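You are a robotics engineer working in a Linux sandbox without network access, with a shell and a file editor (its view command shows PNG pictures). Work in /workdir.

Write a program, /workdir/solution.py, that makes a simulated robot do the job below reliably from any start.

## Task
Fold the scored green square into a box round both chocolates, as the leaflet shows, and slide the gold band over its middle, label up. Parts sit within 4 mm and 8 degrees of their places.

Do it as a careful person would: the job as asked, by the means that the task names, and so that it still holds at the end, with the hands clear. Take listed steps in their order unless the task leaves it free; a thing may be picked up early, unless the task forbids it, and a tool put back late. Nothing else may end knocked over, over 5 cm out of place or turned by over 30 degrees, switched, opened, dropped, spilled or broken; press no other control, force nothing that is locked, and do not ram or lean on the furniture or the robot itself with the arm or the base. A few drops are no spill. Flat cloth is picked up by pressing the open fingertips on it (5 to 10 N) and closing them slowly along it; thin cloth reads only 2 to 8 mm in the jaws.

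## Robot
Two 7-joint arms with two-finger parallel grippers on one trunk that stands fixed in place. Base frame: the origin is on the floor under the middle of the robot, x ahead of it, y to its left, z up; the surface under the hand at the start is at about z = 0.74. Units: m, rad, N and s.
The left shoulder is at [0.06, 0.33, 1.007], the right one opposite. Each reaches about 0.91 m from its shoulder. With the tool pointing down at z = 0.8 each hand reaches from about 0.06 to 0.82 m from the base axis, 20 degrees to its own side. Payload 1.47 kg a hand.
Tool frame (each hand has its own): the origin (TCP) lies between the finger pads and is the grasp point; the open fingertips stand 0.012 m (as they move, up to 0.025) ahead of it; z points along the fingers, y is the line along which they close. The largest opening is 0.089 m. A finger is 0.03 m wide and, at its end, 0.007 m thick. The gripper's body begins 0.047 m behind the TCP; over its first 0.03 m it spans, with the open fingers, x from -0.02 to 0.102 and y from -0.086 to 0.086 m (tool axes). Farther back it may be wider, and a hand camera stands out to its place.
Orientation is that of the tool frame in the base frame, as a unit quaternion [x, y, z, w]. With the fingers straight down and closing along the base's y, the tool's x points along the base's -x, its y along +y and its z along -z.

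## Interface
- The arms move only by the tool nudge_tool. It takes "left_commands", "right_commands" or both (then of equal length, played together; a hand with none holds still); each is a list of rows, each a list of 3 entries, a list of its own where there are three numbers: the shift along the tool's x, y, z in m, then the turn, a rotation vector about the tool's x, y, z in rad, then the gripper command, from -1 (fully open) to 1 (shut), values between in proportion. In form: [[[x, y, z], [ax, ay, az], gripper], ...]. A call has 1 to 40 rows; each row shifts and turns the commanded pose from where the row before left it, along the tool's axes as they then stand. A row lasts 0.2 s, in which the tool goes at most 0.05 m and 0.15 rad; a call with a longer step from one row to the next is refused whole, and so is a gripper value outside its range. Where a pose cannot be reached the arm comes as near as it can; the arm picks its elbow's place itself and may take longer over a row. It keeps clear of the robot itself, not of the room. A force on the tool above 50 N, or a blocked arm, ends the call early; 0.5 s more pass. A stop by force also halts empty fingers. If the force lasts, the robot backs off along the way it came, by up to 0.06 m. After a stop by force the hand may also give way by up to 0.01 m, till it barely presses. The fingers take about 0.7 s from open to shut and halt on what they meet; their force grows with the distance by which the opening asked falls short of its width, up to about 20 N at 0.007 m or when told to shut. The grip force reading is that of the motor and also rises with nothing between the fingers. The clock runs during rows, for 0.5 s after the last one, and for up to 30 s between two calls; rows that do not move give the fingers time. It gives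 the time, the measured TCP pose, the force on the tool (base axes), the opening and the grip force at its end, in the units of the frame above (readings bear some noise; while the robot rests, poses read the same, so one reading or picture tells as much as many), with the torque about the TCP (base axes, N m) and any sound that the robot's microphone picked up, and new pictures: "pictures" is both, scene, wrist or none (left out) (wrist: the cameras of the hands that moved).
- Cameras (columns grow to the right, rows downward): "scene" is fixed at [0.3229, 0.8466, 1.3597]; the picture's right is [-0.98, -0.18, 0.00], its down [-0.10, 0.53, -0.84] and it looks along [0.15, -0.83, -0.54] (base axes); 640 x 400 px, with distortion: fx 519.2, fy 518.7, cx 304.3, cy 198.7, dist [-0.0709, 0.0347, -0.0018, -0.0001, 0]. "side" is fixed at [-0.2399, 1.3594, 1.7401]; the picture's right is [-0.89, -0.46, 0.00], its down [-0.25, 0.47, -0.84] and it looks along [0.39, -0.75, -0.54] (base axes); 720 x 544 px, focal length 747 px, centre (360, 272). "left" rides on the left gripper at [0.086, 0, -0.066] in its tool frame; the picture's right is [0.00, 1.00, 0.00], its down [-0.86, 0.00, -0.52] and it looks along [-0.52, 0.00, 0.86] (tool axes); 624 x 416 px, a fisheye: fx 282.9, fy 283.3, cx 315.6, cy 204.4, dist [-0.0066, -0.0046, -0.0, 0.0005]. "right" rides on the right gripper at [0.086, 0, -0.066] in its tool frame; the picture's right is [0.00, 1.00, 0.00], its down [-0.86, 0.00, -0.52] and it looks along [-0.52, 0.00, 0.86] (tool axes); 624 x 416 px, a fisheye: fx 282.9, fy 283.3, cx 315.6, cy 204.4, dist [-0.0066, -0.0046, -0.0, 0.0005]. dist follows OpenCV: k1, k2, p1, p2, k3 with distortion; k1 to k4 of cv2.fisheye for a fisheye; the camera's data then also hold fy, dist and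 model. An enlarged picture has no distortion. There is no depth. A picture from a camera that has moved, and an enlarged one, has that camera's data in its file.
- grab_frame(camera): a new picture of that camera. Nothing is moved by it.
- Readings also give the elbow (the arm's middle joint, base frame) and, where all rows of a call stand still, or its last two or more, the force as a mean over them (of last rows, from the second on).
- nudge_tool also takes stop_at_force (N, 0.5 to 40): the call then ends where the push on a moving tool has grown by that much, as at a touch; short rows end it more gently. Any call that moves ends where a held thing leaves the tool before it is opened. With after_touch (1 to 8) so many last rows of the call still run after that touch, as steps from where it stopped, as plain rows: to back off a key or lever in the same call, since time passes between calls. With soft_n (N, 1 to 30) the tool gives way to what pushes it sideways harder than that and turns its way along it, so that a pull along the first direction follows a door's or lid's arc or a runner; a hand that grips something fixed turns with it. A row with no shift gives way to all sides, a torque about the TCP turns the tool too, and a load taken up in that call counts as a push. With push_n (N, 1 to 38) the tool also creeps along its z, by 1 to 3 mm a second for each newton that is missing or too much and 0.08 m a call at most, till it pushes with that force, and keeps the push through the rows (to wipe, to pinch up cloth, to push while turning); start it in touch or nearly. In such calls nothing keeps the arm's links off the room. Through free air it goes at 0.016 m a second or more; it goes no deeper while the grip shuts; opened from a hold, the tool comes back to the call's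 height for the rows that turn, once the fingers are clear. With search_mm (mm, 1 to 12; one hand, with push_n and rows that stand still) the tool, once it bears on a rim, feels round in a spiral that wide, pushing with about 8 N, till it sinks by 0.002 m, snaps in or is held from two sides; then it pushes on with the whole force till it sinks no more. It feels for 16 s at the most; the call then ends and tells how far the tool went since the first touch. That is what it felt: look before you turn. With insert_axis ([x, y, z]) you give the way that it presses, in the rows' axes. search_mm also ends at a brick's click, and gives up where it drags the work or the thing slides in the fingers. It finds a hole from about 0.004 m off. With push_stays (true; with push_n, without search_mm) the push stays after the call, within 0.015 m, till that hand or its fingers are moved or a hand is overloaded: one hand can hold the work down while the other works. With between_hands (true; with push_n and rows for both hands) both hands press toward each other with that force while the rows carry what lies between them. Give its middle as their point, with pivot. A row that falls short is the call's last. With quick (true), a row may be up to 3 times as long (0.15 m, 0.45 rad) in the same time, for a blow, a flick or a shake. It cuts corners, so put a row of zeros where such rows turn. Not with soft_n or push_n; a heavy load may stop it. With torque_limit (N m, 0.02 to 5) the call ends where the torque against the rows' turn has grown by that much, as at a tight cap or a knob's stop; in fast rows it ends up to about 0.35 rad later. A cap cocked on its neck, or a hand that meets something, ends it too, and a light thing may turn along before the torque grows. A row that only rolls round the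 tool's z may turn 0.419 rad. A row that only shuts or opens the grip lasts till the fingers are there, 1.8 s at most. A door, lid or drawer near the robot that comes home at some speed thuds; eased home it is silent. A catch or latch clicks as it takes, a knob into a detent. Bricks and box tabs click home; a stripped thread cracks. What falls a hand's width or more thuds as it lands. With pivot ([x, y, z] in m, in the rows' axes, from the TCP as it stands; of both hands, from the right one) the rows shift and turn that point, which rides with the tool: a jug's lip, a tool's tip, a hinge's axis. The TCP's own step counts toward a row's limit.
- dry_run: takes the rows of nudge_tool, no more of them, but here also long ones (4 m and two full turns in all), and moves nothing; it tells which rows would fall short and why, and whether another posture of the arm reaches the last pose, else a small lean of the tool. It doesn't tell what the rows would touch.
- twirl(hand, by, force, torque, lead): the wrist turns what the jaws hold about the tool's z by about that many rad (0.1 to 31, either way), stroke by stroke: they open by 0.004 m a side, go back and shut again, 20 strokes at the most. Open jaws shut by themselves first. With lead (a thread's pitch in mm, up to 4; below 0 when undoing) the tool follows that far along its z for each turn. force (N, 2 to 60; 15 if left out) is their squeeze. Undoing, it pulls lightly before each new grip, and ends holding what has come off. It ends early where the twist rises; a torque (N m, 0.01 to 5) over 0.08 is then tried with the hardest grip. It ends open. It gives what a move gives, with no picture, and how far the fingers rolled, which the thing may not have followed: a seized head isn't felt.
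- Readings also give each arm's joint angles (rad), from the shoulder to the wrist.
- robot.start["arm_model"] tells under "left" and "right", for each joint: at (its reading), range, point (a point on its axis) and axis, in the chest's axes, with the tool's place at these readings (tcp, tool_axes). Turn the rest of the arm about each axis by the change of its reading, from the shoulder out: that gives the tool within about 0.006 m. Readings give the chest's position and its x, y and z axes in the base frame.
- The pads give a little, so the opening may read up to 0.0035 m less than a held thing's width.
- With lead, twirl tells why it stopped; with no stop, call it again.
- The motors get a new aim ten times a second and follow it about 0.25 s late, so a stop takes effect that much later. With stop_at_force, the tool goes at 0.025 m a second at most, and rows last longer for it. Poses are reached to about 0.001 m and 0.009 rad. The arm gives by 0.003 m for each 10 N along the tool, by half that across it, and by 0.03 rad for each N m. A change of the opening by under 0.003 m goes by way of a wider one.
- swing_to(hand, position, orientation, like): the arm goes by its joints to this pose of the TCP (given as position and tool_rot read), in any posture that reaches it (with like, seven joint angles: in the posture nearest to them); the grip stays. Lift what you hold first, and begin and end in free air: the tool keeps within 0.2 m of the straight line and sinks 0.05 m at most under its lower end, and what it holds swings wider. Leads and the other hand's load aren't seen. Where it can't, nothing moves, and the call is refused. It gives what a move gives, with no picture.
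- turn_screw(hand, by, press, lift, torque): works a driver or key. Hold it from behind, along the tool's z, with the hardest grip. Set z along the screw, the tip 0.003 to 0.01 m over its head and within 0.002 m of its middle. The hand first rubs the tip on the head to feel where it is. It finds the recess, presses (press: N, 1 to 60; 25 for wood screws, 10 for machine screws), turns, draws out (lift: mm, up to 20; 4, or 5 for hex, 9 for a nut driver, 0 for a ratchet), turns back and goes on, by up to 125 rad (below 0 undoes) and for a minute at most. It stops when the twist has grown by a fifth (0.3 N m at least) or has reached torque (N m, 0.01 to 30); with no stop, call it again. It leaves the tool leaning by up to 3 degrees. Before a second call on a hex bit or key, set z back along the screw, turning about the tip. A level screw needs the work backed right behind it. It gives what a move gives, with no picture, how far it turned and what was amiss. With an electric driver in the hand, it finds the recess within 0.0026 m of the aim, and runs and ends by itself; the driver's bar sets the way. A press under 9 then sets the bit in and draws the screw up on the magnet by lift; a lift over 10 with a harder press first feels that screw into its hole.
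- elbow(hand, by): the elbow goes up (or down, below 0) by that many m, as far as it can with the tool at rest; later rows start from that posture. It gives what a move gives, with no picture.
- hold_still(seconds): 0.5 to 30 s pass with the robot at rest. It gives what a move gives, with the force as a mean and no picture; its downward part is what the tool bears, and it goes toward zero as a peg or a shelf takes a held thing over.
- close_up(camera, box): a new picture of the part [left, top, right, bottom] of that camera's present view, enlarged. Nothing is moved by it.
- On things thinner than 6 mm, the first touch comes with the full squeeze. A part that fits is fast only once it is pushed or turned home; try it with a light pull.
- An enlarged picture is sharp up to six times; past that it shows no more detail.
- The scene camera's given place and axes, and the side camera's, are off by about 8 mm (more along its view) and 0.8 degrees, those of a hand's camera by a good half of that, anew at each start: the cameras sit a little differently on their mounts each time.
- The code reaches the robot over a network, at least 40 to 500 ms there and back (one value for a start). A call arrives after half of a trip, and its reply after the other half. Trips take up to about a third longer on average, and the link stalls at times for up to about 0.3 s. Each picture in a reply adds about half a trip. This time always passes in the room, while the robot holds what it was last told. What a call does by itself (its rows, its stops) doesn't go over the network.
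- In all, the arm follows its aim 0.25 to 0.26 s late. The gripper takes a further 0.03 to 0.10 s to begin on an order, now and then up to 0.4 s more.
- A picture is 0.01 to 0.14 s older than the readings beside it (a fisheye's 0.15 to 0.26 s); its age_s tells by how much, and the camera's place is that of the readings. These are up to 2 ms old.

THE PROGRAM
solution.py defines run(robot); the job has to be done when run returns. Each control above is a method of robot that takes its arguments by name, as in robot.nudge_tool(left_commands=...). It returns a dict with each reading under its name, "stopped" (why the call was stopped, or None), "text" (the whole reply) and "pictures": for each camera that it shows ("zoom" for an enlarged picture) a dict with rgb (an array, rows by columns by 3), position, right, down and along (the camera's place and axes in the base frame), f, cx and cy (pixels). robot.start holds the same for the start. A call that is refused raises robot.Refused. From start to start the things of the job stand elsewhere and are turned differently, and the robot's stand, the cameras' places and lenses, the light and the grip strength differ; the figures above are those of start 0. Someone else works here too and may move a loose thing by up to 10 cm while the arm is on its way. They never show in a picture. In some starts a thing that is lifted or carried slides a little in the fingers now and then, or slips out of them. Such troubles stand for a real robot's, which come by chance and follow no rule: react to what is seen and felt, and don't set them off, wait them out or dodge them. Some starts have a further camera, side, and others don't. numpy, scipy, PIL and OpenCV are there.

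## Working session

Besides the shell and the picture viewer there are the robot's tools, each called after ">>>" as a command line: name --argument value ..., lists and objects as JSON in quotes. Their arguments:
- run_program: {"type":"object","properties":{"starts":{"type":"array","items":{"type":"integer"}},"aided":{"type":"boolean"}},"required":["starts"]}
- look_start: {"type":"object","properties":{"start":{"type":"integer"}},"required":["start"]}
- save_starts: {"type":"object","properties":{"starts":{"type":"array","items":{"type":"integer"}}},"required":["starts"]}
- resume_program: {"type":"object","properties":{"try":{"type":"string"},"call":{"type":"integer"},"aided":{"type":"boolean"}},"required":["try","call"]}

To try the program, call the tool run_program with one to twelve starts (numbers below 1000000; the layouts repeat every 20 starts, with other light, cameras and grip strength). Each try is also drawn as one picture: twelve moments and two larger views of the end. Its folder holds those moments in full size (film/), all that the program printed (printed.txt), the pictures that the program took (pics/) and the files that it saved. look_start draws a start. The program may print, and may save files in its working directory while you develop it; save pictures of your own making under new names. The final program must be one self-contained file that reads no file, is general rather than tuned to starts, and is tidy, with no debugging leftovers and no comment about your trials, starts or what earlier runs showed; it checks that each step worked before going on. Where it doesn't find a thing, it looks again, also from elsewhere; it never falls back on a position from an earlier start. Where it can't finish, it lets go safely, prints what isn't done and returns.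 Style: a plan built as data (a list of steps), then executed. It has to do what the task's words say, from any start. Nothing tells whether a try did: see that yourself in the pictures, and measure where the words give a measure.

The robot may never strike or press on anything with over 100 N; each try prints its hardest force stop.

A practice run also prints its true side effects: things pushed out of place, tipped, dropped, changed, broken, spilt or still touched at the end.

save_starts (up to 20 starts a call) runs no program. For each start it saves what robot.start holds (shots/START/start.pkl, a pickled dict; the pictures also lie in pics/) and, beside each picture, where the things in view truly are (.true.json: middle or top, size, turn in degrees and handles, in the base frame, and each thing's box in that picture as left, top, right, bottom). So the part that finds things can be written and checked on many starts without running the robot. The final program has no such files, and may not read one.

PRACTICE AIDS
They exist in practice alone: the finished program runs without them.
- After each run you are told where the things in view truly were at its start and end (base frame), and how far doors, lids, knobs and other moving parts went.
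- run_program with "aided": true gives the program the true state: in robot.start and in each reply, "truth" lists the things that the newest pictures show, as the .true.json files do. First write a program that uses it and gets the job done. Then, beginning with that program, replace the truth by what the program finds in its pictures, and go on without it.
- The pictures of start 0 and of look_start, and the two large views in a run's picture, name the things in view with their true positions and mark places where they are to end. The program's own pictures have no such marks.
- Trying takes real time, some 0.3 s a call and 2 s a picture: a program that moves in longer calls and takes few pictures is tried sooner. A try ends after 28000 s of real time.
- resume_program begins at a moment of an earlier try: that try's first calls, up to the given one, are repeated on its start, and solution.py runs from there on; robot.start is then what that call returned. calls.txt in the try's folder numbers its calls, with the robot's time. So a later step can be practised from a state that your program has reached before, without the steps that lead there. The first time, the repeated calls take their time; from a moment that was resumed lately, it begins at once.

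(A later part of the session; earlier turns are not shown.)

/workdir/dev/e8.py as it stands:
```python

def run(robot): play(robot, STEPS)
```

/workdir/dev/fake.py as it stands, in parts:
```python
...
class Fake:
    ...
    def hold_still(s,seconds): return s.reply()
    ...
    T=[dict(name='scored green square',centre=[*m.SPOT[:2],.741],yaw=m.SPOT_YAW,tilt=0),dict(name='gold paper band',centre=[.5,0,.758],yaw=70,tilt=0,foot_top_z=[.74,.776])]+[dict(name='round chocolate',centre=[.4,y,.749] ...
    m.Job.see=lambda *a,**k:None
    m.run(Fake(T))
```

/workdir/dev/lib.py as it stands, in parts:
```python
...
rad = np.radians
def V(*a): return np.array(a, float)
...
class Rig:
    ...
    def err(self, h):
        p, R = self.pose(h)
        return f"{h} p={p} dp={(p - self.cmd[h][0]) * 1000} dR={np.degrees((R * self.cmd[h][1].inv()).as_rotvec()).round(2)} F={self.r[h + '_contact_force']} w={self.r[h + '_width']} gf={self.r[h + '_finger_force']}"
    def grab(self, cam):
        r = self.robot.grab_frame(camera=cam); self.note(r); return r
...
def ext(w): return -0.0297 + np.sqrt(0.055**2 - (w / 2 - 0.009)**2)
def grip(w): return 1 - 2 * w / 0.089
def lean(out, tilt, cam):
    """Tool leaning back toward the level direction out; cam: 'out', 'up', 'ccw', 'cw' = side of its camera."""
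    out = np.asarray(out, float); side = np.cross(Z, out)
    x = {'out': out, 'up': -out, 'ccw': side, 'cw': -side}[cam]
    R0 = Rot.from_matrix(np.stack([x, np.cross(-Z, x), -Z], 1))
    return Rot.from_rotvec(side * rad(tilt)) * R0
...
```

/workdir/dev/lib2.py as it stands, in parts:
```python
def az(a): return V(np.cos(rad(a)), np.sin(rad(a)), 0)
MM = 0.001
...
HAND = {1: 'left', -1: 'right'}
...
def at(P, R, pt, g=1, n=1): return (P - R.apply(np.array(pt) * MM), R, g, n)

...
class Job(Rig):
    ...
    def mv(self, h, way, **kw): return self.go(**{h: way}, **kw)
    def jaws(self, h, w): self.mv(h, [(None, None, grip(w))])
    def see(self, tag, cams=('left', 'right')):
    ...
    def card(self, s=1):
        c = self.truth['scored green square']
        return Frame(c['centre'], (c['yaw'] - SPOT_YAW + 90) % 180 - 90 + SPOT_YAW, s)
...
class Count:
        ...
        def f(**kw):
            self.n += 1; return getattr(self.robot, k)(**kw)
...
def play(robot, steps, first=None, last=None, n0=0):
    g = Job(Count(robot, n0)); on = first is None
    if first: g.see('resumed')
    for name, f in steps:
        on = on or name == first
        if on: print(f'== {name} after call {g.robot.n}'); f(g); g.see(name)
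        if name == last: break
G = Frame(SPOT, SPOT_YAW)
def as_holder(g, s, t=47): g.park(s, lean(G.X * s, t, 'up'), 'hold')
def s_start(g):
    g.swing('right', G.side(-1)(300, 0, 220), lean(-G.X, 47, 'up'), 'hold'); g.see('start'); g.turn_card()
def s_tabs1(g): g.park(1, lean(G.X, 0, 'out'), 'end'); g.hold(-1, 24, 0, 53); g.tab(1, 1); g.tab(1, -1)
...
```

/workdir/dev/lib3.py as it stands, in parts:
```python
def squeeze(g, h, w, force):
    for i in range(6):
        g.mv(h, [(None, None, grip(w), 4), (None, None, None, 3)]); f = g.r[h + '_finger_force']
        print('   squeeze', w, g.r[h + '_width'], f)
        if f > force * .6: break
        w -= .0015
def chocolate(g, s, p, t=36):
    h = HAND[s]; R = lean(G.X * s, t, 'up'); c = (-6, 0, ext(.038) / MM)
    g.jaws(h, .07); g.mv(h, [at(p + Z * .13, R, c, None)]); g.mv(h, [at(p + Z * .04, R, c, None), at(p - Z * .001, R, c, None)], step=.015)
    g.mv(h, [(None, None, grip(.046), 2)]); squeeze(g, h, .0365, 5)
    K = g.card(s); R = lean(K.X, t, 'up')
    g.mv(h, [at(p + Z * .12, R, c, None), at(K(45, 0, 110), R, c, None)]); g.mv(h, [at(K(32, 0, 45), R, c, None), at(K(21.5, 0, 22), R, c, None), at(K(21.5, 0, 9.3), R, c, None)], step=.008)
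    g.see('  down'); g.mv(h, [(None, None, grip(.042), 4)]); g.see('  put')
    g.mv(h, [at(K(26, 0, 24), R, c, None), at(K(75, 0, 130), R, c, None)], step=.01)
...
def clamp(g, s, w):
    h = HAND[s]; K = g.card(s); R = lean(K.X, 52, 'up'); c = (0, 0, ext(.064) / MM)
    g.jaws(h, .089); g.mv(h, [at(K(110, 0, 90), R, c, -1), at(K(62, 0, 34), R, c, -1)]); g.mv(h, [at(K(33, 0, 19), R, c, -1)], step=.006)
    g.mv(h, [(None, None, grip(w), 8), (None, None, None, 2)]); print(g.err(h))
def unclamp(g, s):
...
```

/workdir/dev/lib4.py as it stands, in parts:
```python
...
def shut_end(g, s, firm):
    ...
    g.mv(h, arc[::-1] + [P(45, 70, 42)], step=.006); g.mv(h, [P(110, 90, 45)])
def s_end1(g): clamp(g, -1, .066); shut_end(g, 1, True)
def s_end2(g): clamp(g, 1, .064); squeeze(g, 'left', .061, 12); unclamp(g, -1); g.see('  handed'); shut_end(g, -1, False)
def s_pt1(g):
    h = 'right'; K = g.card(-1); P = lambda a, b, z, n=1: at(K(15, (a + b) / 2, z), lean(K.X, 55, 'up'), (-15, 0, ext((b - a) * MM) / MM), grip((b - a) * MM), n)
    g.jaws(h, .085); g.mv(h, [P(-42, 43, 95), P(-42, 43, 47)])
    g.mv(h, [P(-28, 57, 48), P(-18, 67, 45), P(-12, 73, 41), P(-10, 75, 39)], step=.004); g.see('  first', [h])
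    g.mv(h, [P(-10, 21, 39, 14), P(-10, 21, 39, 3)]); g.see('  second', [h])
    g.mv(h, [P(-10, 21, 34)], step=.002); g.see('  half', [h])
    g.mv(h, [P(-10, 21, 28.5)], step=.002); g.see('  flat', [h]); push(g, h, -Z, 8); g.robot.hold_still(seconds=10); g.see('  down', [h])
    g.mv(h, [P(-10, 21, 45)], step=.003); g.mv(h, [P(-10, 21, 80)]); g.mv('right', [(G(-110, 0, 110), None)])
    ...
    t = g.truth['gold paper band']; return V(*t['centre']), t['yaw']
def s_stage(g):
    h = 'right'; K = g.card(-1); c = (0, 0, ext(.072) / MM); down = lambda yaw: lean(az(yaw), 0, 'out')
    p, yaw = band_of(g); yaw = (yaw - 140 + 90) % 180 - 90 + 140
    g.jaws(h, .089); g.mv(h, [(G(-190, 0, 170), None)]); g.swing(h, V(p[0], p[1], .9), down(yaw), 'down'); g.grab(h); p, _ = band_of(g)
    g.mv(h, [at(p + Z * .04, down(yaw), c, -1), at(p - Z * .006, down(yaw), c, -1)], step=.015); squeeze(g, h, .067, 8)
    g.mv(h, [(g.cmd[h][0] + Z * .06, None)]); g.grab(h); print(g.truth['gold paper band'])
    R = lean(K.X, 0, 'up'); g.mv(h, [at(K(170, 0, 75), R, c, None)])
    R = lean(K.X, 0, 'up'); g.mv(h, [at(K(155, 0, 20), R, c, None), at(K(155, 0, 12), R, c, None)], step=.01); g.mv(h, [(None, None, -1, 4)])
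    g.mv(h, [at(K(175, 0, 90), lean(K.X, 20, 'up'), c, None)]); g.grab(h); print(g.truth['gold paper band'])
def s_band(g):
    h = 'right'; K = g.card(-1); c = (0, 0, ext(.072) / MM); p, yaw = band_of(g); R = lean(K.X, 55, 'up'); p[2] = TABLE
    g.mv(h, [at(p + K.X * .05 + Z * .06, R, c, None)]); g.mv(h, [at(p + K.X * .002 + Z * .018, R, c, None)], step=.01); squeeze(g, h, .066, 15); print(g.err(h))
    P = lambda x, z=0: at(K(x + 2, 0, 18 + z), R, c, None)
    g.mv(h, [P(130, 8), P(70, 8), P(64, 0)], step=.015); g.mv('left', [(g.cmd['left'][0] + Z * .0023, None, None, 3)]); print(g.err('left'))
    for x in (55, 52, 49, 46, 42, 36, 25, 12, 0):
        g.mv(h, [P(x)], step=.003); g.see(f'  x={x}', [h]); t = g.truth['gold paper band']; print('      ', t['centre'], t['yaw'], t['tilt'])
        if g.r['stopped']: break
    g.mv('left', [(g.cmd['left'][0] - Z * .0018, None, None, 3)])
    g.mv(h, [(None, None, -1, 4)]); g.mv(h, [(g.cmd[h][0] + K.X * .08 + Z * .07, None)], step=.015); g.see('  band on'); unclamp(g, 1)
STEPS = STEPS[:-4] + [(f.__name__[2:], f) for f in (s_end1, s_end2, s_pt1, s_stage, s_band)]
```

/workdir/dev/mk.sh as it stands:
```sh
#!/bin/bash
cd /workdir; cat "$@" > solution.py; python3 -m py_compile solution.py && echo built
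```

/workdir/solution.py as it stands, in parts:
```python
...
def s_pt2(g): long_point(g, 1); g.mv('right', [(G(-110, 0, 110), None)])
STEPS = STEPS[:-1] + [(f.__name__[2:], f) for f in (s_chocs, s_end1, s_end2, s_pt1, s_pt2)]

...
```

```bash
cd /workdir; sed -n '/== end1/,/x=42/p' runs/020_start9/printed.txt | grep -v "^{\|^       \[" | cut -c1-140
```

```text
== end1 after call 171
right p=[0.4348 0.2381 0.7718] dp=[ 1.6196 -2.0049  0.3267] dR=[-0.2  -0.16  0.13] F=[0.7, -0.2, 0.5] w=0.0656 gf=0.1
  wall in       78  88  89  86 | 74  43 | 18  18 | 63  87 | -0  -2 | [0.42, 0.3, 0.74] 101 t0 F[[0.5, -0.2, -0.3], [0.3, 0.3, 0.1]]
   squeeze 0.061 0.0616 3.4
   squeeze 0.0595 0.0614 6.8
   squeeze 0.057999999999999996 0.0614 9.7
  gauge 4       81 116 135 125 | 81  44 | 18  18 | 63  95 | -0  -2 | [0.422, 0.3, 0.741] 102 t0 F[[-0.7, 3.5, 0.0], [-0.6, -2.9, 0.6]]
  gauge 8       84 157 138 124 | 87  59 | 18  18 | 63  96 | -0  -2 | [0.424, 0.294, 0.741] 103 t0 F[[-1.4, 7.7, -0.3], [1.2, -6.6, 4.4]]
  gauge 12      82 163 136 169 | 85  86 | 18  18 | 58 101 | -0  -2 | [0.431, 0.284, 0.741] 101 t0 F[[-2.5, 9.9, -0.3], [1.9, -9.0, 5.7]]
  SHORT ['left p=[0.4189 0.3242 0.8013] dp=[-0.453   4.1488 10.9581] dR=[-0.05  0.01  0.12] F=[-11.8, 2.8, 37.8] w=0.0 gf=21.8'] []
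  point 2       80 132 135 162 | 77  85 |116  18 | 60 102 | -0  -1 | [0.426, 0.29, 0.74] 101 t0 F[[-11.8, 2.8, 37.8], [1.6, 0.9, 3.0]]
  (held thing left)
end1            80 108 135 160 | 56  84 | 61  18 | 60 101 | -0  -1 | [0.426, 0.29, 0.74] 101 t0 F[[0.5, -0.7, 0.4], [0.9, -0.8, 0.4]]
== end2 after call 250
left p=[0.4179 0.338  0.771 ] dp=[ 1.243  -0.0655 -0.4733] dR=[-0.12  0.09  0.33] F=[0.1, 0.1, 1.2] w=0.0638 gf=0.6
   squeeze 0.061 0.062 0.6
   squeeze 0.0595 0.0606 3.0
  (held thing left)
   squeeze 0.057999999999999996 0.0587 0.2
   squeeze 0.056499999999999995 0.0572 0.7
   squeeze 0.05499999999999999 0.0538 1.7
   squeeze 0.05349999999999999 0.0524 1.7
  handed       139  96  81 103 | 36  51 | 61  18 | 58  96 |  0  -1 | [0.417, 0.29, 0.74] 96 t0 F[[0.8, -0.6, 0.2], [-0.3, 0.0, 0.5]]
  wall in      134  96  81 100 | 36  81 | 61  18 | 58  84 |  0  -1 | [0.408, 0.292, 0.74] 89 t0 F[[0.4, 0.0, 1.3], [-0.2, -0.1, 0.1]]
  gauge 4      118  96  82  96 | 52  86 | 61  18 | 58  90 |  0  -1 | [0.408, 0.303, 0.74] 87 t0 F[[0.4, -0.3, 0.0], [0.8, 0.0, -0.8]]
  gauge 8       81  96  88  96 | 51  96 | 61  18 | 58  91 |  0  -1 | [0.404, 0.324, 0.74] 84 t0 F[[0.0, 0.7, 0.2], [-0.2, -0.2, 0.7]]
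  SHORT ['right p=[0.4113 0.2719 0.7711] dp=[ 3.5843 -3.8135  3.0171] dR=[ 1.75 -1.12  0.3 ] F=[-2.5, -10.5, -0.8] w=0.0559 gf=0.0'] []
  gauge 12      81  96  88  94 | 51  95 | 61  18 | 58  91 |  0  -1 | [0.405, 0.337, 0.74] 85 t0 F[[3.0, 9.4, 1.3], [-1.9, -10.2, -0.8]]
  SHORT ['right p=[0.4025 0.3117 0.8014] dp=[ 0.0794  5.1823 11.0581] dR=[-0.78  0.34 -0.09] F=[-1.6, -4.2, 13.6] w=0.0 gf=22.3'] []
  point 2       81  96  88  90 | 47  96 | 78  70 | 58  89 |  0  -1 | [0.404, 0.338, 0.742] 88 t3 F[[1.1, 4.1, -10.5], [-1.6, -4.2, 13.6]]
  SHORT ['right p=[0.3987 0.2847 0.8278] dp=[ -1.9149  -1.178  -10.5183] dR=[-0.54  0.01  0.05] F=[0.0, -0.6, 0.2] w=0.0 gf=21.4'] []
end2            81  95  81  89 | 50  56 | 68  42 | 58  86 |  0  -1 | [0.404, 0.336, 0.74] 89 t0 F[[0.1, 1.2, -0.5], [-0.2, 0.0, 0.7]]
== pt1 after call 351
  first         81  95  81  89 | 49  56 | 70  42 | 58  85 |  0  -1 | [0.404, 0.336, 0.74] 89 t0 F[[1.8, 2.2, -3.6], [-1.4, -1.3, 3.0]]
  second        81  99  81  99 | 53  55 | 66  42 | 58  97 |  0  10 | [0.402, 0.335, 0.741] 88 t0 F[[-2.3, 0.5, -1.5], [2.6, -0.3, 0.7]]
  half          81 102  81 102 | 53  55 | 65  42 | 58  98 |  0  15 | [0.402, 0.335, 0.74] 88 t0 F[[-2.5, 0.3, -0.8], [2.3, 0.3, 2.4]]
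  flat          81 104  81 104 | 53  54 | 65  42 | 58 100 |  0   9 | [0.402, 0.335, 0.74] 89 t0 F[[-3.1, 0.5, -1.2], [3.4, 0.2, 3.0]]
  SHORT ['right p=[0.4127 0.3101 0.7941] dp=[3.6687 0.9971 5.0223] dR=[ 0.2  -0.02 -0.2 ] F=[3.5, -2.3, 6.1] w=0.0311 gf=0.1'] []
  down          81 108  81 107 | 52  49 | 66  42 | 58 102 |  0   3 | [0.402, 0.335, 0.74] 89 t0 F[[-4.7, 0.0, -4.2], [3.7, -1.5, 7.9]]
  SHORT ['right p=[0.4087 0.3074 0.8047] dp=[-0.3313 -1.7029 -6.8777] dR=[-0.17 -0.08 -0.42] F=[3.7, -0.5, 0.9] w=0.0315 gf=0.3'] []
pt1             81  96  81 103 | 52  50 | 64  42 | 58  84 |  0   2 | [0.405, 0.334, 0.74] 91 t0 F[[0.8, -0.5, 0.5], [-0.2, 0.2, -0.3]]
== stage after call 381
   squeeze 0.067 0.0714 16.2
stage           81  96  81 103 | 52  50 | 65  42 | 58  84 |  0   2 | [0.404, 0.334, 0.74] 92 t0 F[[0.9, 0.3, 0.5], [0.0, 0.4, -0.6]]
== band after call 396
   squeeze 0.066 0.0715 21.0
right p=[0.4094 0.1619 0.7695] dp=[ 0.8094 -0.1881  1.0514] dR=[-0.17  0.   -0.08] F=[-0.2, 0.8, 0.4] w=0.0715 gf=21.0
left p=[0.4168 0.3385 0.774 ] dp=[0.143  0.4345 0.2267] dR=[-0.    0.   -0.07] F=[0.2, 0.2, 1.4] w=0.0544 gf=0.4
  x=55          81  96  81  96 | 54  84 | 64  43 | 58  84 |  0   2 | [0.404, 0.338, 0.741] 91 t0 F[[0.6, 0.5, 0.1], [-0.3, 0.2, -0.9]]
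  x=52          81  96  81  96 | 57  85 | 65  43 | 58  84 |  0   2 | [0.404, 0.341, 0.74] 91 t0 F[[0.3, 0.8, -0.4], [0.1, 0.0, -0.6]]
  x=49          81  96  82  96 | 59  85 | 65  43 | 58  84 |  0   2 | [0.404, 0.343, 0.74] 91 t0 F[[-1.4, 0.9, 0.4], [-0.8, 0.2, 0.0]]
  x=46          81  96  81  96 | 51  85 | 61  43 | 58  84 |  0   2 | [0.403, 0.346, 0.74] 91 t0 F[[-0.6, -0.2, 0.3], [0.5, -0.2, 0.4]]
  x=42          81  96  81  92 | 51  78 | 61  46 | 58  81 |  0   2 | [0.398, 0.353, 0.74] 97 t0 F[[-0.7, 1.2, 1.0], [-0.3, -1.0, -0.1]]
```

```bash
cd /workdir; sed -n '/== long1/,/== end1/p' runs/020_start9/printed.txt | cut -c1-140;  sed -n '/^long2/,/== end1/p' runs/019_start9/printed.txt | cut -c1-140; cat > dev/pic.py <<'E'
import sys,glob,re
run,n=sys.argv[1],int(sys.argv[2]); k=int(sys.argv[3])
import os
d=glob.glob(f'runs/{run}_*')[0]
L=[l for l in open(d+'/calls.txt')]
print(''.join(l[:100].rstrip()+'\n' for l in L[n:n+k]))
E
python3 dev/pic.py 020 168 12; ls runs/020_start9/pics | grep png | tr '\n' ' ' | cut -c1-900
```

```text
== long1 after call 98
   hold at [-0.2495  0.2288  0.5817] [ 0.    0.   -2.05] [0.2, -0.6, 5.4]
long1           68  83  71  84 | 39  39 | 18  18 |  7  76 | 16  -2 | [0.422, 0.289, 0.741] 101 t0 F[[-0.9, -0.2, -0.9], [-1.6, -0.5, 6.4]]
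== long2 after call 117
   hold at [ 0.4975 -0.1483  0.6817] [ 0.     0.    -1.175] [-1.1, 0.1, 5.7]
long2           80  83  81  84 | 39  39 | 18  18 | 73  75 | -0  -2 | [0.424, 0.289, 0.741] 102 t0 F[[0.1, -0.5, 3.7], [0.8, 0.5, 0.3]]
== chocs after call 135
   squeeze 0.0365 0.0387 6.6
  down          80  83  81  84 | 39  39 | 18  18 | 73  75 | -0  -2 | [0.424, 0.29, 0.74] 102 t0 F[[-0.3, 1.1, -0.4], [0.4, -0.8, 2.0]]
  put           80  83  77  78 | 39  43 | 18  18 | 73  70 | -0  -2 | [0.423, 0.288, 0.74] 102 t0 F[[-0.8, 0.0, -0.1], [0.0, 0.4, -0.1]]
   squeeze 0.0365 0.0382 5.5
  down          80  83  77  78 | 39  43 | 18  18 | 73  70 | -0  -2 | [0.423, 0.288, 0.74] 102 t0 F[[-0.2, -0.8, -0.6], [1.4, -0.2, -0.1]]
  put           74  75  77  78 | 39  43 | 18  18 | 62  62 | -0  -2 | [0.423, 0.288, 0.74] 102 t0 F[[-0.4, -0.9, 0.1], [-0.9, 0.7, 0.3]]
[([0.43, 0.265, 0.75], 0), ([0.418, 0.31, 0.75], 0)]
chocs           74  75  77  78 | 39  43 | 18  18 | 62  62 | -0  -2 | [0.423, 0.288, 0.74] 102 t0 F[[1.0, 0.7, -0.4], [0.3, 0.7, -0.2]]
== end1 after call 171
long2           81  78  82  78 | 39  39 | 18  18 | 74  69 | -1  12 | [0.418, 0.288, 0.741] 103 t0 F[[0.8, -0.1, 3.5], [-0.6, -0.1, 0.2]]
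== chocs after call 136
   squeeze 0.0365 0.0386 7.0
  down          81  78  82  78 | 39  39 | 18  18 | 74  69 | -1  12 | [0.418, 0.288, 0.741] 103 t0 F[[0.6, -0.2, 0.6], [-0.4, -0.2, 0.3]]
  put           81  78  82  78 | 39  39 | 18  18 | 74  69 | -1  12 | [0.418, 0.288, 0.74] 103 t0 F[[-0.6, -0.1, 0.6], [-0.3, 1.0, 0.0]]
   squeeze 0.0365 0.0378 6.1
  down          81  78  82  78 | 39  39 | 18  18 | 74  69 | -1  12 | [0.418, 0.288, 0.74] 103 t0 F[[-0.4, 0.4, 0.5], [0.7, -0.1, 0.4]]
  put           81  77  82  78 | 39  39 | 18  18 | 67  63 | -1  12 | [0.417, 0.288, 0.74] 103 t0 F[[0.6, 0.6, -0.2], [-0.6, 0.0, 0.5]]
[([0.424, 0.266, 0.75], 0), ([0.413, 0.309, 0.75], 0)]
chocs           81  77  82  78 | 39  39 | 18  18 | 67  63 | -1  12 | [0.417, 0.288, 0.74] 103 t0 F[[-0.3, -0.6, 0.1], [0.8, -0.3, -1.1]]
== end1 after call 172
169 316.3 s grab_frame
170 316.4 s grab_frame
171 316.6 s grab_frame
172 317.8 s nudge_tool
173 319.3 s nudge_tool
174 321.3 s nudge_tool
175 324.9 s nudge_tool
176 326.7 s nudge_tool
177 329.3 s nudge_tool
178 329.4 s grab_frame
179 331.8 s nudge_tool
180 334.0 s nudge_tool

000_left.png 000_right.png 000_scene.png 000_side.png 002_left.png 003_right.png 006_left.png 020_left.png 029_left.png 037_left.png 038_left.png 039_right.png 066_left.png 067_right.png 093_left.png 094_right.png 102_left.png 103_right.png 121_left.png 122_right.png 143_left.png 144_right.png 164_left.png 165_right.png 179_left.png 180_right.png 182_left.png 183_right.png 195_left.png 196_right.png 198_left.png 199_right.png 203_right.png 204_left.png 205_right.png 213_left.png 231_left.png 257_left.png 278_left.png 284_left.png 289_left.png 290_right.png 305_left.png 306_right.png 309_right.png 337_right.png 363_right.png 386_right.png 392_right.png 395_left.png 396_right.png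 400_right.png 402_right.png 404_right.png 406_right.png 422_right.png 426_left.png 427_right.png 431_right.png 435_right.png 441_right.png 442_left.png 443_right.png 450_right.png 452_right.png 454_right.png 456_r
```

```bash
cd /workdir; sed -i 's/    m.Job.see=lambda \*a,\*\*k:None/    m.Job.see=lambda *a,**k:None; m.push=lambda *a,**k:0; m.Job.press=lambda *a,**k:0; m.squeeze=lambda g,h,w,f:g.jaws(h,w+.004)/' dev/fake.py
sed -i 's/g.mv(h, \[(None, None, grip(.042), 4)\])/g.mv(h, [(None, None, grip(.043)), (None, None, None, 2)])/' dev/lib3.py
sed -i 's/g.mv(h, \[(None, None, grip(w), 4), (None, None, None, 3)\]); f = /g.mv(h, [(None, None, grip(w)), (None, None, None, 3)]); f = /; s/(None, None, grip(w), 8), (None, None, None, 2)/(None, None, grip(w), 4), (None, None, None, 2)/' dev/lib3.py
sed -i 's/P(-10, 21, 39, 14)/P(-10, 21, 39, 12)/' dev/lib4.py
python3 - <<'E'
s=open('dev/lib2.py').read()
s=s.replace("f(g); g.see(name)\n","f(g); g.see(name)\n        if on and getattr(g, 'quit', 0): break\n")
open('dev/lib2.py','w').write(s)
s=open('dev/lib4.py').read()
s=s.replace("def s_end1(g): clamp(g, -1, .066); shut_end(g, 1, True)","def s_end1(g):\n    clamp(g, -1, .066); g.see('  clamp')\n    if min(g.truth.get(k, {'now': 90})['now'] for k in ('back wall', 'front wall')) < 85: g.quit = 1; return\n    shut_end(g, 1, True)")
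open('dev/lib4.py','w').write(s)
E
dev/mk.sh dev/lib.py dev/lib2.py dev/lib3.py dev/lib4.py dev/e8.py; python3 dev/fake.py 2>&1 | grep -E "CLOSE|Error" | cut -c1-170 | tail -12
```

```text
built
   CLOSE ['f:238', 'wall:216', 's_long1:256'] gap 1 ('knuck', 'knuck', 13) low 41 ('cam', 'left')
   CLOSE ['f:238', 'wall:218', 's_long1:256'] gap 11 ('knuck', 'knuck', 0) low 46 ('cam', 'left')
   CLOSE ['f:238', 'wall:216', 's_long2:257'] gap 1 ('knuck', 'knuck', 13) low 41 ('cam', 'right')
   CLOSE ['f:238', 'wall:218', 's_long2:257'] gap 11 ('knuck', 'knuck', 0) low 46 ('cam', 'right')
```

>>> run_program --starts '[9]' --aided true

```text
start 9: the program ran to its end; ended at 627 s after 428 calls; force stops 0; side effects: none; picture: runs/021_start9/film.png
truly, at the start (base frame, m): scored green square middle [0.418, 0.191, 0.741], turned 173.0 degrees; gold paper band middle [0.534, 0.031, 0.758], turned 35.0 degrees; round chocolate middle [0.64, -0.218, 0.749], turned -166.0 degrees; round chocolate middle [0.608, -0.099, 0.749], turned -47.0 degrees; swap trimmings board middle [0.439, -0.156, 0.743], turned -89.0 degrees; scored green square back point middle [0.409, 0.118, 0.751], turned to 16.0 degrees (shut 90.0, open 0.0); scored green square left back tab middle [0.468, 0.146, 0.746], turned to 22.0 degrees (shut 90.0, open 0.0); scored green square back wall middle [0.413, 0.145, 0.743], turned to 9.0 degrees (shut 90.0, open 0.0); scored green square left point middle [0.498, 0.181, 0.749], turned to 16.0 degrees (shut 90.0, open 0.0); scored green square left wall middle [0.475, 0.184, 0.743], turned to 8.9 degrees (shut 90.0, open 0.0); scored green square left front tab middle [0.477, 0.223, 0.746], turned to 22.0 degrees (shut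 90.0, open 0.0); scored green square right back tab middle [0.358, 0.159, 0.746], turned to 22.0 degrees (shut 90.0, open 0.0); scored green square front point middle [0.426, 0.263, 0.751], turned to 16.0 degrees (shut 86.0, open 0.0); scored green square front wall middle [0.423, 0.236, 0.743], turned to 9.0 degrees (shut 90.0, open 0.0); scored green square right wall middle [0.36, 0.197, 0.743], turned to 8.9 degrees (shut 90.0, open 0.0); scored green square right point middle [0.337, 0.2, 0.749], turned to 16.0 degrees (shut 90.0, open 0.0)
truly, at the end (base frame, m): scored green square middle [0.418, 0.317, 0.74], turned 111.0 degrees; gold paper band middle [0.455, 0.238, 0.758], turned -76.0 degrees; round chocolate middle [0.653, -0.232, 0.749], turned -153.0 degrees; round chocolate middle [0.43, 0.298, 0.75], turned -36.0 degrees; scored green square right point middle [0.393, 0.384, 0.767], turned to 17.3 degrees (shut 90.0, open 0.0); scored green square right front tab middle [0.428, 0.372, 0.754], turned to 103.5 degrees (shut 90.0, open 0.0); scored green square right wall middle [0.399, 0.369, 0.749], turned to 39.6 degrees (shut 90.0, open 0.0); scored green square right back tab middle [0.375, 0.352, 0.754], turned to 103.5 degrees (shut 90.0, open 0.0); scored green square front point middle [0.456, 0.332, 0.782], turned to -0.3 degrees (shut 86.0, open 0.0); scored green square back point middle [0.381, 0.303, 0.782], turned to 2.0 degrees (shut 90.0, open 0.0); scored green square left point middle [0.442, 0.255, 0.766], turned to 56.8 degrees (shut 90.0, open 0.0); scored green square front wall middle [0.451, 0.33, 0.754], turned to 78.8 degrees (shut 90.0, open 0.0); scored green square back wall middle [0.386, 0.305, 0.754], turned to 78.3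 degrees (shut 90.0, open 0.0); scored green square left wall middle [0.438, 0.265, 0.748], turned to 33.1 degrees (shut 90.0, open 0.0); scored green square left front tab middle [0.472, 0.282, 0.75], turned to 29.6 degrees (shut 90.0, open 0.0); scored green square left back tab middle [0.407, 0.26, 0.754], turned to 90.0 degrees (shut 90.0, open 0.0)
truly, parts that move: scored green square back point turns from 90 (shut) to 0 (open) degrees: 16 at the start, -10.2 to 22.5 on the way, 2 at the end; scored green square left back tab turns from 90 (shut) to 0 (open) degrees: 22 at the start, 22 to 164.4 on the way, 90 at the end; scored green square back wall turns from 90 (shut) to 0 (open) degrees: 9 at the start, 4.9 to 133.5 on the way, 78.3 at the end; scored green square left point turns from 90 (shut) to 0 (open) degrees: 16 at the start, 16 to 97.5 on the way, 56.8 at the end; scored green square left wall turns from 90 (shut) to 0 (open) degrees: 8.9 at the start, 2.7 to 94.1 on the way, 33.1 at the end; scored green square left front tab turns from 90 (shut) to 0 (open) degrees: 22 at the start, 0.3 to 140.8 on the way, 29.6 at the end; scored green square right back tab turns from 90 (shut) to 0 (open) degrees: 22 at the start, 22 to 172 on the way, 103.5 at the end; scored green square front point turns from 86 (shut) to 0 (open) degrees: 16 at the start, -11.5 to 21.7 on the way, -0.3 at the end
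0718 21.9
right p=[0.5101 0.1192 0.7688] dp=[-1.3182 -0.5905  0.3514] dR=[-0.03  0.08  0.03] F=[-0.5, -0.4, -0.4] w=0.0718 gf=21.9
left p=[0.4317 0.2878 0.7755] dp=[-0.8034  0.7317  1.7267] dR=[ 0.11 -0.25 -0.04] F=[0.0, 0.7, 0.3] w=0.0612 gf=0.2
  x=55         107 104 112  30 | 41  55 | 18  69 |104  97 |  2   1 | [0.43, 0.287, 0.741] 112 t0 F[[-0.9, 0.8, -0.1], [1.3, -1.7, 2.9]]
       [0.459, 0.225, 0.758] -64.0 0
  x=52         108 104 113  30 | 41  56 | 18  68 |105  97 |  2   1 | [0.429, 0.291, 0.74] 112 t0 F[[0.0, 0.2, 0.6], [0.7, -1.1, 3.4]]
       [0.458, 0.228, 0.758] -64.0 0
  x=49         111 104 117  29 | 41  56 | 18  69 |107  96 |  2   1 | [0.427, 0.292, 0.74] 113 t0 F[[-0.8, -0.2, 0.3], [0.9, -1.3, 3.2]]
       [0.457, 0.231, 0.758] -64.0 0
  x=46         113 104 121  28 | 42  57 | 18  70 |109  96 |  2   1 | [0.426, 0.294, 0.741] 114 t0 F[[-1.0, 0.7, 0.5], [1.1, -2.3, 3.0]]
       [0.456, 0.234, 0.758] -64.0 0
  x=42         118 104 127  27 | 42  58 | 18  71 |112  95 |  2   1 | [0.424, 0.296, 0.74] 115 t0 F[[-1.2, 0.5, -0.3], [1.7, -0.9, 2.2]]
       [0.455, 0.237, 0.758] -64.0 0
  x=36         128 104 140  23 | 43  61 | 18  72 |121  94 |  2   1 | [0.419, 0.299, 0.741] 117 t0 F[[-1.9, -0.1, 0.3], [1.6, -1.5, 2.9]]
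       [0.452, 0.243, 0.758] -64.0 0
  x=25         133 104 145  16 | 43  61 | 18  76 |125  93 |  2   1 | [0.415, 0.304, 0.741] 122 t0 F[[-2.6, 3.6, -1.0], [3.1, -5.0, 4.3]]
       [0.45, 0.251, 0.758] -64.0 0
  SHORT ['right p=[0.4561 0.2427 0.7689] dp=[ 6.4214 -6.3049  0.4514] dR=[-0.03 -0.09 -0.91] F=[3.4, -12.2, 5.8] w=0.0718 gf=22.9'] []
  x=12         131 104 144  20 | 42  62 | 18  77 |123  95 |  2   0 | [0.415, 0.311, 0.74] 121 t0 F[[-2.5, 10.6, -3.1], [3.4, -12.2, 5.8]]
       [0.449, 0.259, 0.758] -65.0 0
  SHORT ['right p=[0.4487 0.2553 0.7673] dp=[ 4.2818 -4.4905 -1.1486] dR=[-0.21 -0.28 -0.78] F=[6.1, -19.7, 5.9] w=0.0733 gf=25.1'] []
  x=0          131 107 147  27 | 42  65 | 17  74 |123 104 |  2  -8 | [0.416, 0.319, 0.741] 116 t1 F[[-4.3, 17.3, -0.3], [6.1, -19.7, 5.9]]
       [0.444, 0.266, 0.759] -69.0 1
  SHORT ['left p=[0.4316 0.2996 0.7743] dp=[-0.9034 12.5317  2.3267] dR=[0.55 0.31 1.54] F=[-6.5, 16.6, 1.2] w=0.0608 gf=2.3'] []
  (held thing left)
  band on      133 108 131  30 | 40  36 | 17  57 |126 105 |  2  -3 | [0.416, 0.316, 0.74] 114 t0 F[[-0.5, 0.5, 2.3], [0.6, 0.0, -0.5]]
band           104 104  90  30 | 40  33 | 17  57 | 78  79 |  2  -0 | [0.418, 0.317, 0.74] 111 t0 F[[-0.2, -0.2, -0.8], [-0.7, 0.5, 0.4]]
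```

```bash
cd /workdir; sed -n '/^chocs/,/x=46/p' runs/021_start9/printed.txt | grep -v "^{\|^       \[" | cut -c1-140
```

```text
chocs           78  80  81  79 | 39  39 | 18  18 | 72  71 |  0   4 | [0.419, 0.286, 0.74] 103 t0 F[[0.3, 0.3, 0.2], [-0.6, 0.4, 0.0]]
== end1 after call 179
right p=[0.4315 0.2394 0.774 ] dp=[1.4853 1.1101 2.5267] dR=[-0.16 -0.18 -0.07] F=[-0.3, -0.2, -0.1] w=0.0646 gf=0.2
  clamp         89  91  89  91 | 39  38 | 18  18 | 90  92 | -0   3 | [0.419, 0.3, 0.741] 102 t0 F[[0.3, -0.1, -0.1], [-0.3, -0.2, -0.1]]
  wall in       88  89  88  89 | 52  39 | 18  18 | 89  90 |  1   4 | [0.421, 0.289, 0.74] 101 t0 F[[0.1, -0.8, 0.0], [0.2, 0.2, 0.2]]
   squeeze 0.061 0.0592 1.2
   squeeze 0.0595 0.0592 0.8
   squeeze 0.057999999999999996 0.0573 0.8
   squeeze 0.056499999999999995 0.0573 1.0
   squeeze 0.05499999999999999 0.0549 3.4
   squeeze 0.05349999999999999 0.0549 3.4
  gauge 4      165 167 124 123 | 77  38 | 18  18 |117 118 | -2   2 | [0.422, 0.289, 0.741] 100 t0 F[[-0.2, 3.9, -0.4], [-0.2, -3.4, 1.8]]
  gauge 8      172 166 129 118 | 79  36 | 18  18 |120 114 | -0   3 | [0.423, 0.285, 0.741] 97 t0 F[[2.5, 8.1, -0.4], [-2.6, -8.1, 3.7]]
  SHORT ['left p=[0.412  0.3482 0.7701] dp=[1.1979 5.7362 2.0171] dR=[ 0.57 -0.56  0.84] F=[2.0, 10.3, 1.5] w=0.0571 gf=3.3'] []
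  gauge 12     172 164 130 117 | 79  34 | 18  18 |122 114 | -2   0 | [0.424, 0.283, 0.742] 95 t1 F[[3.8, 11.6, 0.3], [-3.1, -11.2, 5.6]]
  SHORT ['left p=[0.4034 0.3631 0.766 ] dp=[-2.3626 -5.2898 -2.0829] dR=[-0.14  0.37 -0.92] F=[-0.2, -0.3, 0.4] w=0.0563 gf=0.2'] []
  (held thing left)
  SHORT ['left p=[0.4226 0.3346 0.7964] dp=[-0.3356 17.0772  6.0581] dR=[ 0.32 -0.4   0.58] F=[-10.5, 28.9, 13.9] w=0.0003 gf=21.6'] []
  point 2      169 172 117  74 | 80  33 | 18  18 |114 124 | -2   1 | [0.45, 0.258, 0.751] 91 t14 F[[-10.5, 28.9, 13.9], [8.0, -20.6, 6.8]]
  (held thing left)
end1           124 139 118  74 | 47  27 | 18  18 |116 128 | -9  -2 | [0.446, 0.24, 0.747] 106 t7 F[[-0.4, 0.0, 0.6], [0.3, 0.4, 0.9]]
== end2 after call 261
left p=[0.4322 0.2857 0.7721] dp=[-0.3034 -1.3683  0.6267] dR=[ 0.01 -0.05 -0.15] F=[0.0, -0.1, -0.2] w=0.064 gf=0.5
   squeeze 0.061 0.0632 10.0
  SHORT ['right p=[0.4458 0.2281 0.7775] dp=[ 15.7853 -10.1899   6.0267] dR=[-0.82 -1.44 -1.37] F=[-0.3, 0.6, 0.1] w=0.089 gf=0.0'] []
  handed       111 140 107  74 | 46  25 | 18  18 |106 130 | -2   2 | [0.446, 0.24, 0.745] 106 t5 F[[-0.1, 0.2, -0.4], [0.0, 0.0, 0.4]]
  wall in      106 155 103  68 | 59  50 | 18  18 | 99 133 | -2   2 | [0.448, 0.241, 0.752] 108 t6 F[[-0.8, 0.6, 0.2], [0.8, -0.6, -0.4]]
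  gauge 4      104 158  99  28 | 64  64 | 18  18 | 95 130 | -2   3 | [0.448, 0.244, 0.751] 110 t7 F[[-0.5, 3.9, -0.1], [1.8, -3.4, -1.2]]
  gauge 8      104 160  97  27 | 66  64 | 18  18 | 94 129 | -2   3 | [0.448, 0.246, 0.751] 111 t7 F[[-3.1, 4.7, -0.7], [3.7, -7.2, 0.0]]
  SHORT ['right p=[0.4674 0.1887 0.7678] dp=[ 3.9416 -4.7239 -0.2829] dR=[-0.16 -0.35 -0.18] F=[2.9, -7.9, 0.3] w=0.0563 gf=1.0'] []
  (held thing left)
  gauge 12     104 114 104  35 | 48  50 | 18  19 |100 107 | -1   3 | [0.438, 0.275, 0.74] 113 t0 F[[-0.8, 0.7, -0.5], [-0.2, -1.5, -0.1]]
  SHORT ['right p=[0.4506 0.2469 0.7999] dp=[1.0363 0.1423 9.5581] dR=[ 0.4  -0.57  0.07] F=[-3.6, -6.5, 13.2] w=0.0001 gf=22.2'] []
  point 2      104 114 108   9 | 47  69 | 18  98 | 98 108 | -1   6 | [0.438, 0.278, 0.74] 114 t0 F[[1.8, 1.6, -0.7], [-3.6, -6.5, 13.2]]
  SHORT ['right p=[0.4562 0.2273 0.8294] dp=[-1.459  -0.3862 -8.9183] dR=[-0.11  0.24 -0.01] F=[-0.3, -0.3, 0.2] w=0.0001 gf=22.6'] []
end2           104 115 103  23 | 46  45 | 18  57 |100 109 | -1   6 | [0.436, 0.277, 0.74] 114 t0 F[[0.3, 0.3, 0.4], [-0.7, 0.2, 0.4]]
== pt1 after call 346
  first        128 104 124  23 | 46  39 | 18  57 |118 100 |  5   6 | [0.436, 0.276, 0.74] 116 t0 F[[0.3, -0.1, -0.3], [0.2, 0.3, -0.2]]
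  second       124 108 121  23 | 41  32 | 18  57 |118 105 |  4   6 | [0.436, 0.276, 0.74] 116 t0 F[[0.3, 0.4, -0.3], [0.1, -0.6, 0.3]]
  half         130 112 126  23 | 42  32 | 18  57 |122 108 |  3   6 | [0.436, 0.276, 0.74] 116 t0 F[[-0.1, -0.1, 0.5], [-0.2, -0.4, 0.0]]
  flat         136 118 132  23 | 44  33 | 18  57 |127 112 | -1  -3 | [0.436, 0.276, 0.74] 116 t0 F[[1.2, 0.0, -1.0], [-0.7, 0.7, 3.5]]
  down         141 117 136  23 | 41  28 | 18  57 |133 112 |  2 -11 | [0.435, 0.276, 0.74] 115 t0 F[[2.2, 0.7, -0.9], [-2.0, -1.7, 7.7]]
pt1            113 105 110  23 | 40  26 | 18  57 |109 103 |  2   1 | [0.437, 0.275, 0.74] 116 t0 F[[0.2, -0.1, -0.5], [0.6, 0.7, 0.0]]
== stage after call 380
   squeeze 0.067 0.0716 16.5
stage          112 106 109  23 | 40  26 | 18  57 |108 103 |  2   1 | [0.437, 0.275, 0.74] 116 t0 F[[0.4, 0.2, 0.2], [0.0, -0.1, 0.1]]
== band after call 395
   squeeze 0.066 0.0718 21.9
right p=[0.5101 0.1192 0.7688] dp=[-1.3182 -0.5905  0.3514] dR=[-0.03  0.08  0.03] F=[-0.5, -0.4, -0.4] w=0.0718 gf=21.9
left p=[0.4317 0.2878 0.7755] dp=[-0.8034  0.7317  1.7267] dR=[ 0.11 -0.25 -0.04] F=[0.0, 0.7, 0.3] w=0.0612 gf=0.2
  x=55         107 104 112  30 | 41  55 | 18  69 |104  97 |  2   1 | [0.43, 0.287, 0.741] 112 t0 F[[-0.9, 0.8, -0.1], [1.3, -1.7, 2.9]]
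  x=52         108 104 113  30 | 41  56 | 18  68 |105  97 |  2   1 | [0.429, 0.291, 0.74] 112 t0 F[[0.0, 0.2, 0.6], [0.7, -1.1, 3.4]]
  x=49         111 104 117  29 | 41  56 | 18  69 |107  96 |  2   1 | [0.427, 0.292, 0.74] 113 t0 F[[-0.8, -0.2, 0.3], [0.9, -1.3, 3.2]]
  x=46         113 104 121  28 | 42  57 | 18  70 |109  96 |  2   1 | [0.426, 0.294, 0.741] 114 t0 F[[-1.0, 0.7, 0.5], [1.1, -2.3, 3.0]]
```

```bash
cd /workdir; sed -n '/== chocs/,/^chocs/p' runs/021_start9/printed.txt | cut -c1-170; sed -n 134,156p runs/021_start9/calls.txt | cut -c1-150
```

```text
== chocs after call 138
  SHORT ['right p=[ 0.645  -0.2251  0.7788] dp=[3.3542 2.234  7.5468] dR=[ 0.01 -1.31  0.32] F=[0.8, 0.8, 9.9] w=0.0713 gf=2.6'] []
   squeeze 0.0365 0.0384 1.1
   squeeze 0.034999999999999996 0.0372 0.7
   squeeze 0.033499999999999995 0.0372 1.2
   squeeze 0.031999999999999994 0.0346 1.4
   squeeze 0.030499999999999992 0.0327 0.4
   squeeze 0.02899999999999999 0.0311 0.4
  SHORT ['right p=[0.4296 0.2306 0.8672] dp=[-0.7266 -2.1125 -6.0532] dR=[-0.01  1.01 -0.41] F=[-1.1, -0.1, 0.4] w=0.0293 gf=0.0'] []
  down          80  80  81  79 | 39  38 | 18  18 | 73  71 |  0   4 | [0.419, 0.286, 0.741] 102 t0 F[[0.2, 1.0, 0.2], [-1.1, 0.2, 0.1]]
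  put           80  80  81  79 | 39  38 | 18  18 | 73  71 |  0   4 | [0.419, 0.286, 0.741] 102 t0 F[[0.3, 0.2, -0.4], [0.3, 0.3, 0.5]]
   squeeze 0.0365 0.0384 4.7
  down          80  80  81  79 | 39  38 | 18  18 | 73  71 |  0   4 | [0.419, 0.286, 0.741] 102 t0 F[[0.0, 0.2, 0.3], [0.1, 0.0, 0.1]]
  put           78  80  81  79 | 39  39 | 18  18 | 72  71 |  0   4 | [0.419, 0.286, 0.74] 103 t0 F[[-0.1, -0.3, 0.2], [0.5, -0.1, 0.5]]
[([0.653, -0.232, 0.749], 0), ([0.413, 0.307, 0.75], 0)]
chocs           78  80  81  79 | 39  39 | 18  18 | 72  71 |  0   4 | [0.419, 0.286, 0.74] 103 t0 F[[0.3, 0.3, 0.2], [-0.6, 0.4, 0.0]]
134 237.7 s nudge_tool
135 243.5 s nudge_tool
136 246.1 s nudge_tool
137 246.1 s grab_frame
138 246.3 s grab_frame
139 248.6 s nudge_tool
140 250.9 s swing_to
141 253.4 s nudge_tool
142 254.6 s swing_to
143 256.0 s nudge_tool
144 259.3 s nudge_tool
145 261.7 s nudge_tool
146 263.1 s nudge_tool
147 264.7 s nudge_tool
148 266.1 s nudge_tool
149 267.5 s nudge_tool
150 269.1 s nudge_tool
151 270.6 s nudge_tool
152 272.0 s nudge_tool
153 277.2 s nudge_tool
154 280.6 s nudge_tool
155 280.6 s grab_frame
156 280.8 s grab_frame
```

```bash
cd /workdir; cat > dev/lib3.py <<'E'

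class Quit(Exception): pass
def need(g, **lim):
    for k, (a, b) in lim.items():
        v = g.truth[k.replace('_', ' ')]['now']
        if not a <= v <= b: raise Quit(f'{k}={v}')
def squeeze(g, h, w, force):
    for i in range(3):
        g.mv(h, [(None, None, grip(w)), (None, None, None, 3)]); f = g.r[h + '_finger_force']
        if f > force * .6: break
        w -= .0015
    print('   squeeze', round(w, 4), g.r[h + '_width'], f)
    if f < force * .4: raise Quit('no grip')
def push(g, h, d, force, most=6):
    for i in range(most):
        g.mv(h, [(None, None, None, 3)]); f = -np.dot(g.r[h + '_contact_force'], d)
        if f > force * .8: break
        g.mv(h, [(g.cmd[h][0] + d * min(2, (force - f) * .4) * MM, None)])
    return f
def chocolate(g, s, p, t=36):
    h = HAND[s]; R = lean(az(145 * s), t, 'up'); c = (-6, 0, ext(.038) / MM)
    g.jaws(h, .065); g.mv(h, [at(p + Z * .13, R, c, None)]); g.mv(h, [at(p + Z * .04, R, c, None), at(p - Z * .001, R, c, None)], step=.015)
    g.mv(h, [(None, None, grip(.046), 2)]); squeeze(g, h, .0365, 5)
    g.mv(h, [at(p + Z * .12, R, c, None)]); K = g.card(s); R = lean(K.X, t, 'up')
    g.mv(h, [at(K(45, 0, 110), R, c, None)]); g.mv(h, [at(K(32, 0, 45), R, c, None), at(K(21.5, 0, 22), R, c, None), at(K(21.5, 0, 9.3), R, c, None)], step=.008)
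    g.mv(h, [(None, None, grip(.043)), (None, None, None, 2)])
    g.mv(h, [at(K(26, 0, 24), R, c, None), at(K(75, 0, 130), R, c, None)], step=.01)
def s_chocs(g):
    as_holder(g, -1, 27); as_holder(g, 1, 27); C = [V(.64, -.218, .749), V(.608, -.099, .749)]
    chocolate(g, -1, C[0]); g.mv('right', [(V(.42, -.2, .95), None)]); chocolate(g, 1, C[1])
    g.mv('left', [(G(130, 0, 130), lean(G.X, 50, 'up'))]); g.mv('right', [(G(-130, 0, 130), lean(-G.X, 50, 'up'))]); g.grab('right'); print([(t['centre'], t['tilt']) for k, t in g.fresh.items() if 'choc' in k])
def clamp(g, s, w):
    h = HAND[s]; K = g.card(s); R = lean(K.X, 52, 'up'); c = (0, 0, ext(.064) / MM)
    g.jaws(h, .089); g.mv(h, [at(K(110, 0, 90), R, c, -1), at(K(62, 0, 26), R, c, -1), at(K(50, 0, 14), R, c, -1)]); g.mv(h, [at(K(35, 0, 13), R, c, -1)], step=.006)
    g.mv(h, [(None, None, grip(.076), 2), at(K(33, 0, 19), R, c, None, 2)]); g.mv(h, [(None, None, grip(.068), 2)]); squeeze(g, h, w, 12)
def unclamp(g, s):
    h = HAND[s]; K = g.card(s)
    g.mv(h, [(None, None, -1, 5)]); g.mv(h, [(g.cmd[h][0] + K.X * .03 + Z * .02, None), (g.cmd[h][0] + K.X * .09 + Z * .07, None)], step=.015)
def poker(g, s):
    K = g.card(s); return lambda x, z, t, n=1: at(K(x, 0, z), lean(K.X, t, 'up'), (-15, 0, 24.6), 1, n)
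def wall_in(g, s):
    h = HAND[s]; P = poker(g, s)
    g.mv(h, [P(125, 70, 35), P(118, 3, 35)]); g.mv(h, [P(71, 3, 35)], step=.005); g.see('  wall in', [h])
def gauge(g, s):
    h = HAND[s]; K = g.card(s); Q = lambda x, z=13: at(K(x, 0, z), lean(K.X, 21, 'up'), (15, 0, ext(.056) / MM), grip(.056))
    g.mv(h, [Q(62, 20), Q(58)], step=.01); g.mv(h, [Q(46)], step=.005)
    for f in (5, 10): push(g, h, -K.X, f); g.see(f'  gauge {f}', [h])
    g.mv(h, [Q(58)], step=.005)
def point_down(g, s, x):
    h = HAND[s]; P = poker(g, s)
    g.mv(h, [P(70, 17, 38), P(66, 30, 40), P(54, 34, 42)], step=.005)
    arc = [P(x + 20 * np.cos(rad(a)), 27.2 + 20 * np.sin(rad(a)), 42) for a in (135, 150, 165, 180, 193)]
    g.mv(h, arc, step=.003); push(g, h, -Z, 4); g.see('  point down', [h])
    return lambda: (g.mv(h, arc[::-1] + [P(45, 70, 42)], step=.006), g.mv(h, [P(110, 90, 45)]))
def s_end1(g):
    P = poker(g, -1); g.mv('right', [P(60, 80, 52), P(24, 30, 52), P(22, 21, 52)]); push(g, 'right', -Z, 5)
    wall_in(g, 1); need(g, right_wall=(78, 99)); away = point_down(g, 1, 45)
    g.mv('right', [P(30, 40, 52), P(80, 85, 52)]); clamp(g, -1, .061); g.see('  clamp'); need(g, back_wall=(88, 94), front_wall=(88, 94))
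    away(); g.see('  free', ['left']); gauge(g, 1); g.mv('left', [poker(g, 1)(110, 90, 45)])
def s_end2(g):
    clamp(g, 1, .061); unclamp(g, -1); g.see('  handed'); need(g, right_wall=(85, 99)); wall_in(g, -1); gauge(g, -1)
    g.mv('right', [poker(g, -1)(80, 10, 35)]); away = point_down(g, -1, 43.6); g.robot.hold_still(seconds=8); away(); g.see('  free', ['right']); need(g, left_wall=(85, 99))
E
python3 - <<'E'
s=open('dev/lib4.py').read()
s='\n'+s[s.index('def s_pt1'):]
s=s.replace("STEPS = STEPS[:-4] + [(f.__name__[2:], f) for f in (s_end1,","STEPS = STEPS[:-1] + [(f.__name__[2:], f) for f in (s_chocs, s_end1,")
s=s.replace("; print(g.truth['gold paper band'])","").replace("; t = g.truth['gold paper band']; print('      ', t['centre'], t['yaw'], t['tilt'])","").replace("; print(g.err(h))","").replace("; print(g.err('left'))","")
s=s.replace("def s_stage(g):","def s_stage(g):\n    need(g, back_point=(45, 99), front_point=(40, 99))")
open('dev/lib4.py','w').write(s)
s=open('dev/lib2.py').read()
s=s.replace("""        if on: print(f'== {name} after call {g.robot.n}'); f(g); g.see(name)
        if on and getattr(g, 'quit', 0): break
""","""        if on:
            print(f'== {name} after call {g.robot.n}')
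            try: f(g)
            except Quit as e: print('QUIT', e); break
            g.see(name)
""")
s=s.replace("F{F}\")","F{np.round(F).astype(int).tolist()}\".replace(', ', ','))")
open('dev/lib2.py','w').write(s)
E
sed -i 's/m.push=lambda/m.need=lambda *a,**k:0; m.push=lambda/' dev/fake.py
dev/mk.sh dev/lib.py dev/lib2.py dev/lib3.py dev/lib4.py dev/e8.py; python3 dev/fake.py 2>&1 | grep -E "CLOSE|Error" | cut -c1-170 | tail -12
```

```text
built
   CLOSE ['f:238', 'wall:216', 's_long1:259'] gap 1 ('knuck', 'knuck', 13) low 41 ('cam', 'left')
   CLOSE ['f:238', 'wall:218', 's_long1:259'] gap 11 ('knuck', 'knuck', 0) low 46 ('cam', 'left')
   CLOSE ['f:238', 'wall:216', 's_long2:260'] gap 1 ('knuck', 'knuck', 13) low 41 ('cam', 'right')
   CLOSE ['f:238', 'wall:218', 's_long2:260'] gap 11 ('knuck', 'knuck', 0) low 46 ('cam', 'right')
   CLOSE ['f:238', 'point_down:318', 's_end1:322'] gap 5 ('cam', 'cam', 15) low 56 ('knuck', 'left')
```

```bash
cd /workdir; sed -i 's/\[P(60, 80, 52), P(24, 30, 52), P(22, 21, 52)\]/[P(60, 80, 54), P(27, 30, 54), P(26, 21, 54)]/; s/\[P(30, 40, 52), P(80, 85, 52)\]/[P(32, 40, 54), P(80, 85, 52)]/' dev/lib3.py; dev/mk.sh dev/lib.py dev/lib2.py dev/lib3.py dev/lib4.py dev/e8.py; python3 dev/fake.py 2>&1 | grep -E "CLOSE|Error" | cut -c1-170 | tail -2
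```

```text
built
   CLOSE ['f:238', 'wall:218', 's_long2:260'] gap 11 ('knuck', 'knuck', 0) low 46 ('cam', 'right')
   CLOSE ['f:238', 'point_down:318', 's_end1:322'] gap 10 ('f-', 'f+', 14) low 56 ('knuck', 'left')
```

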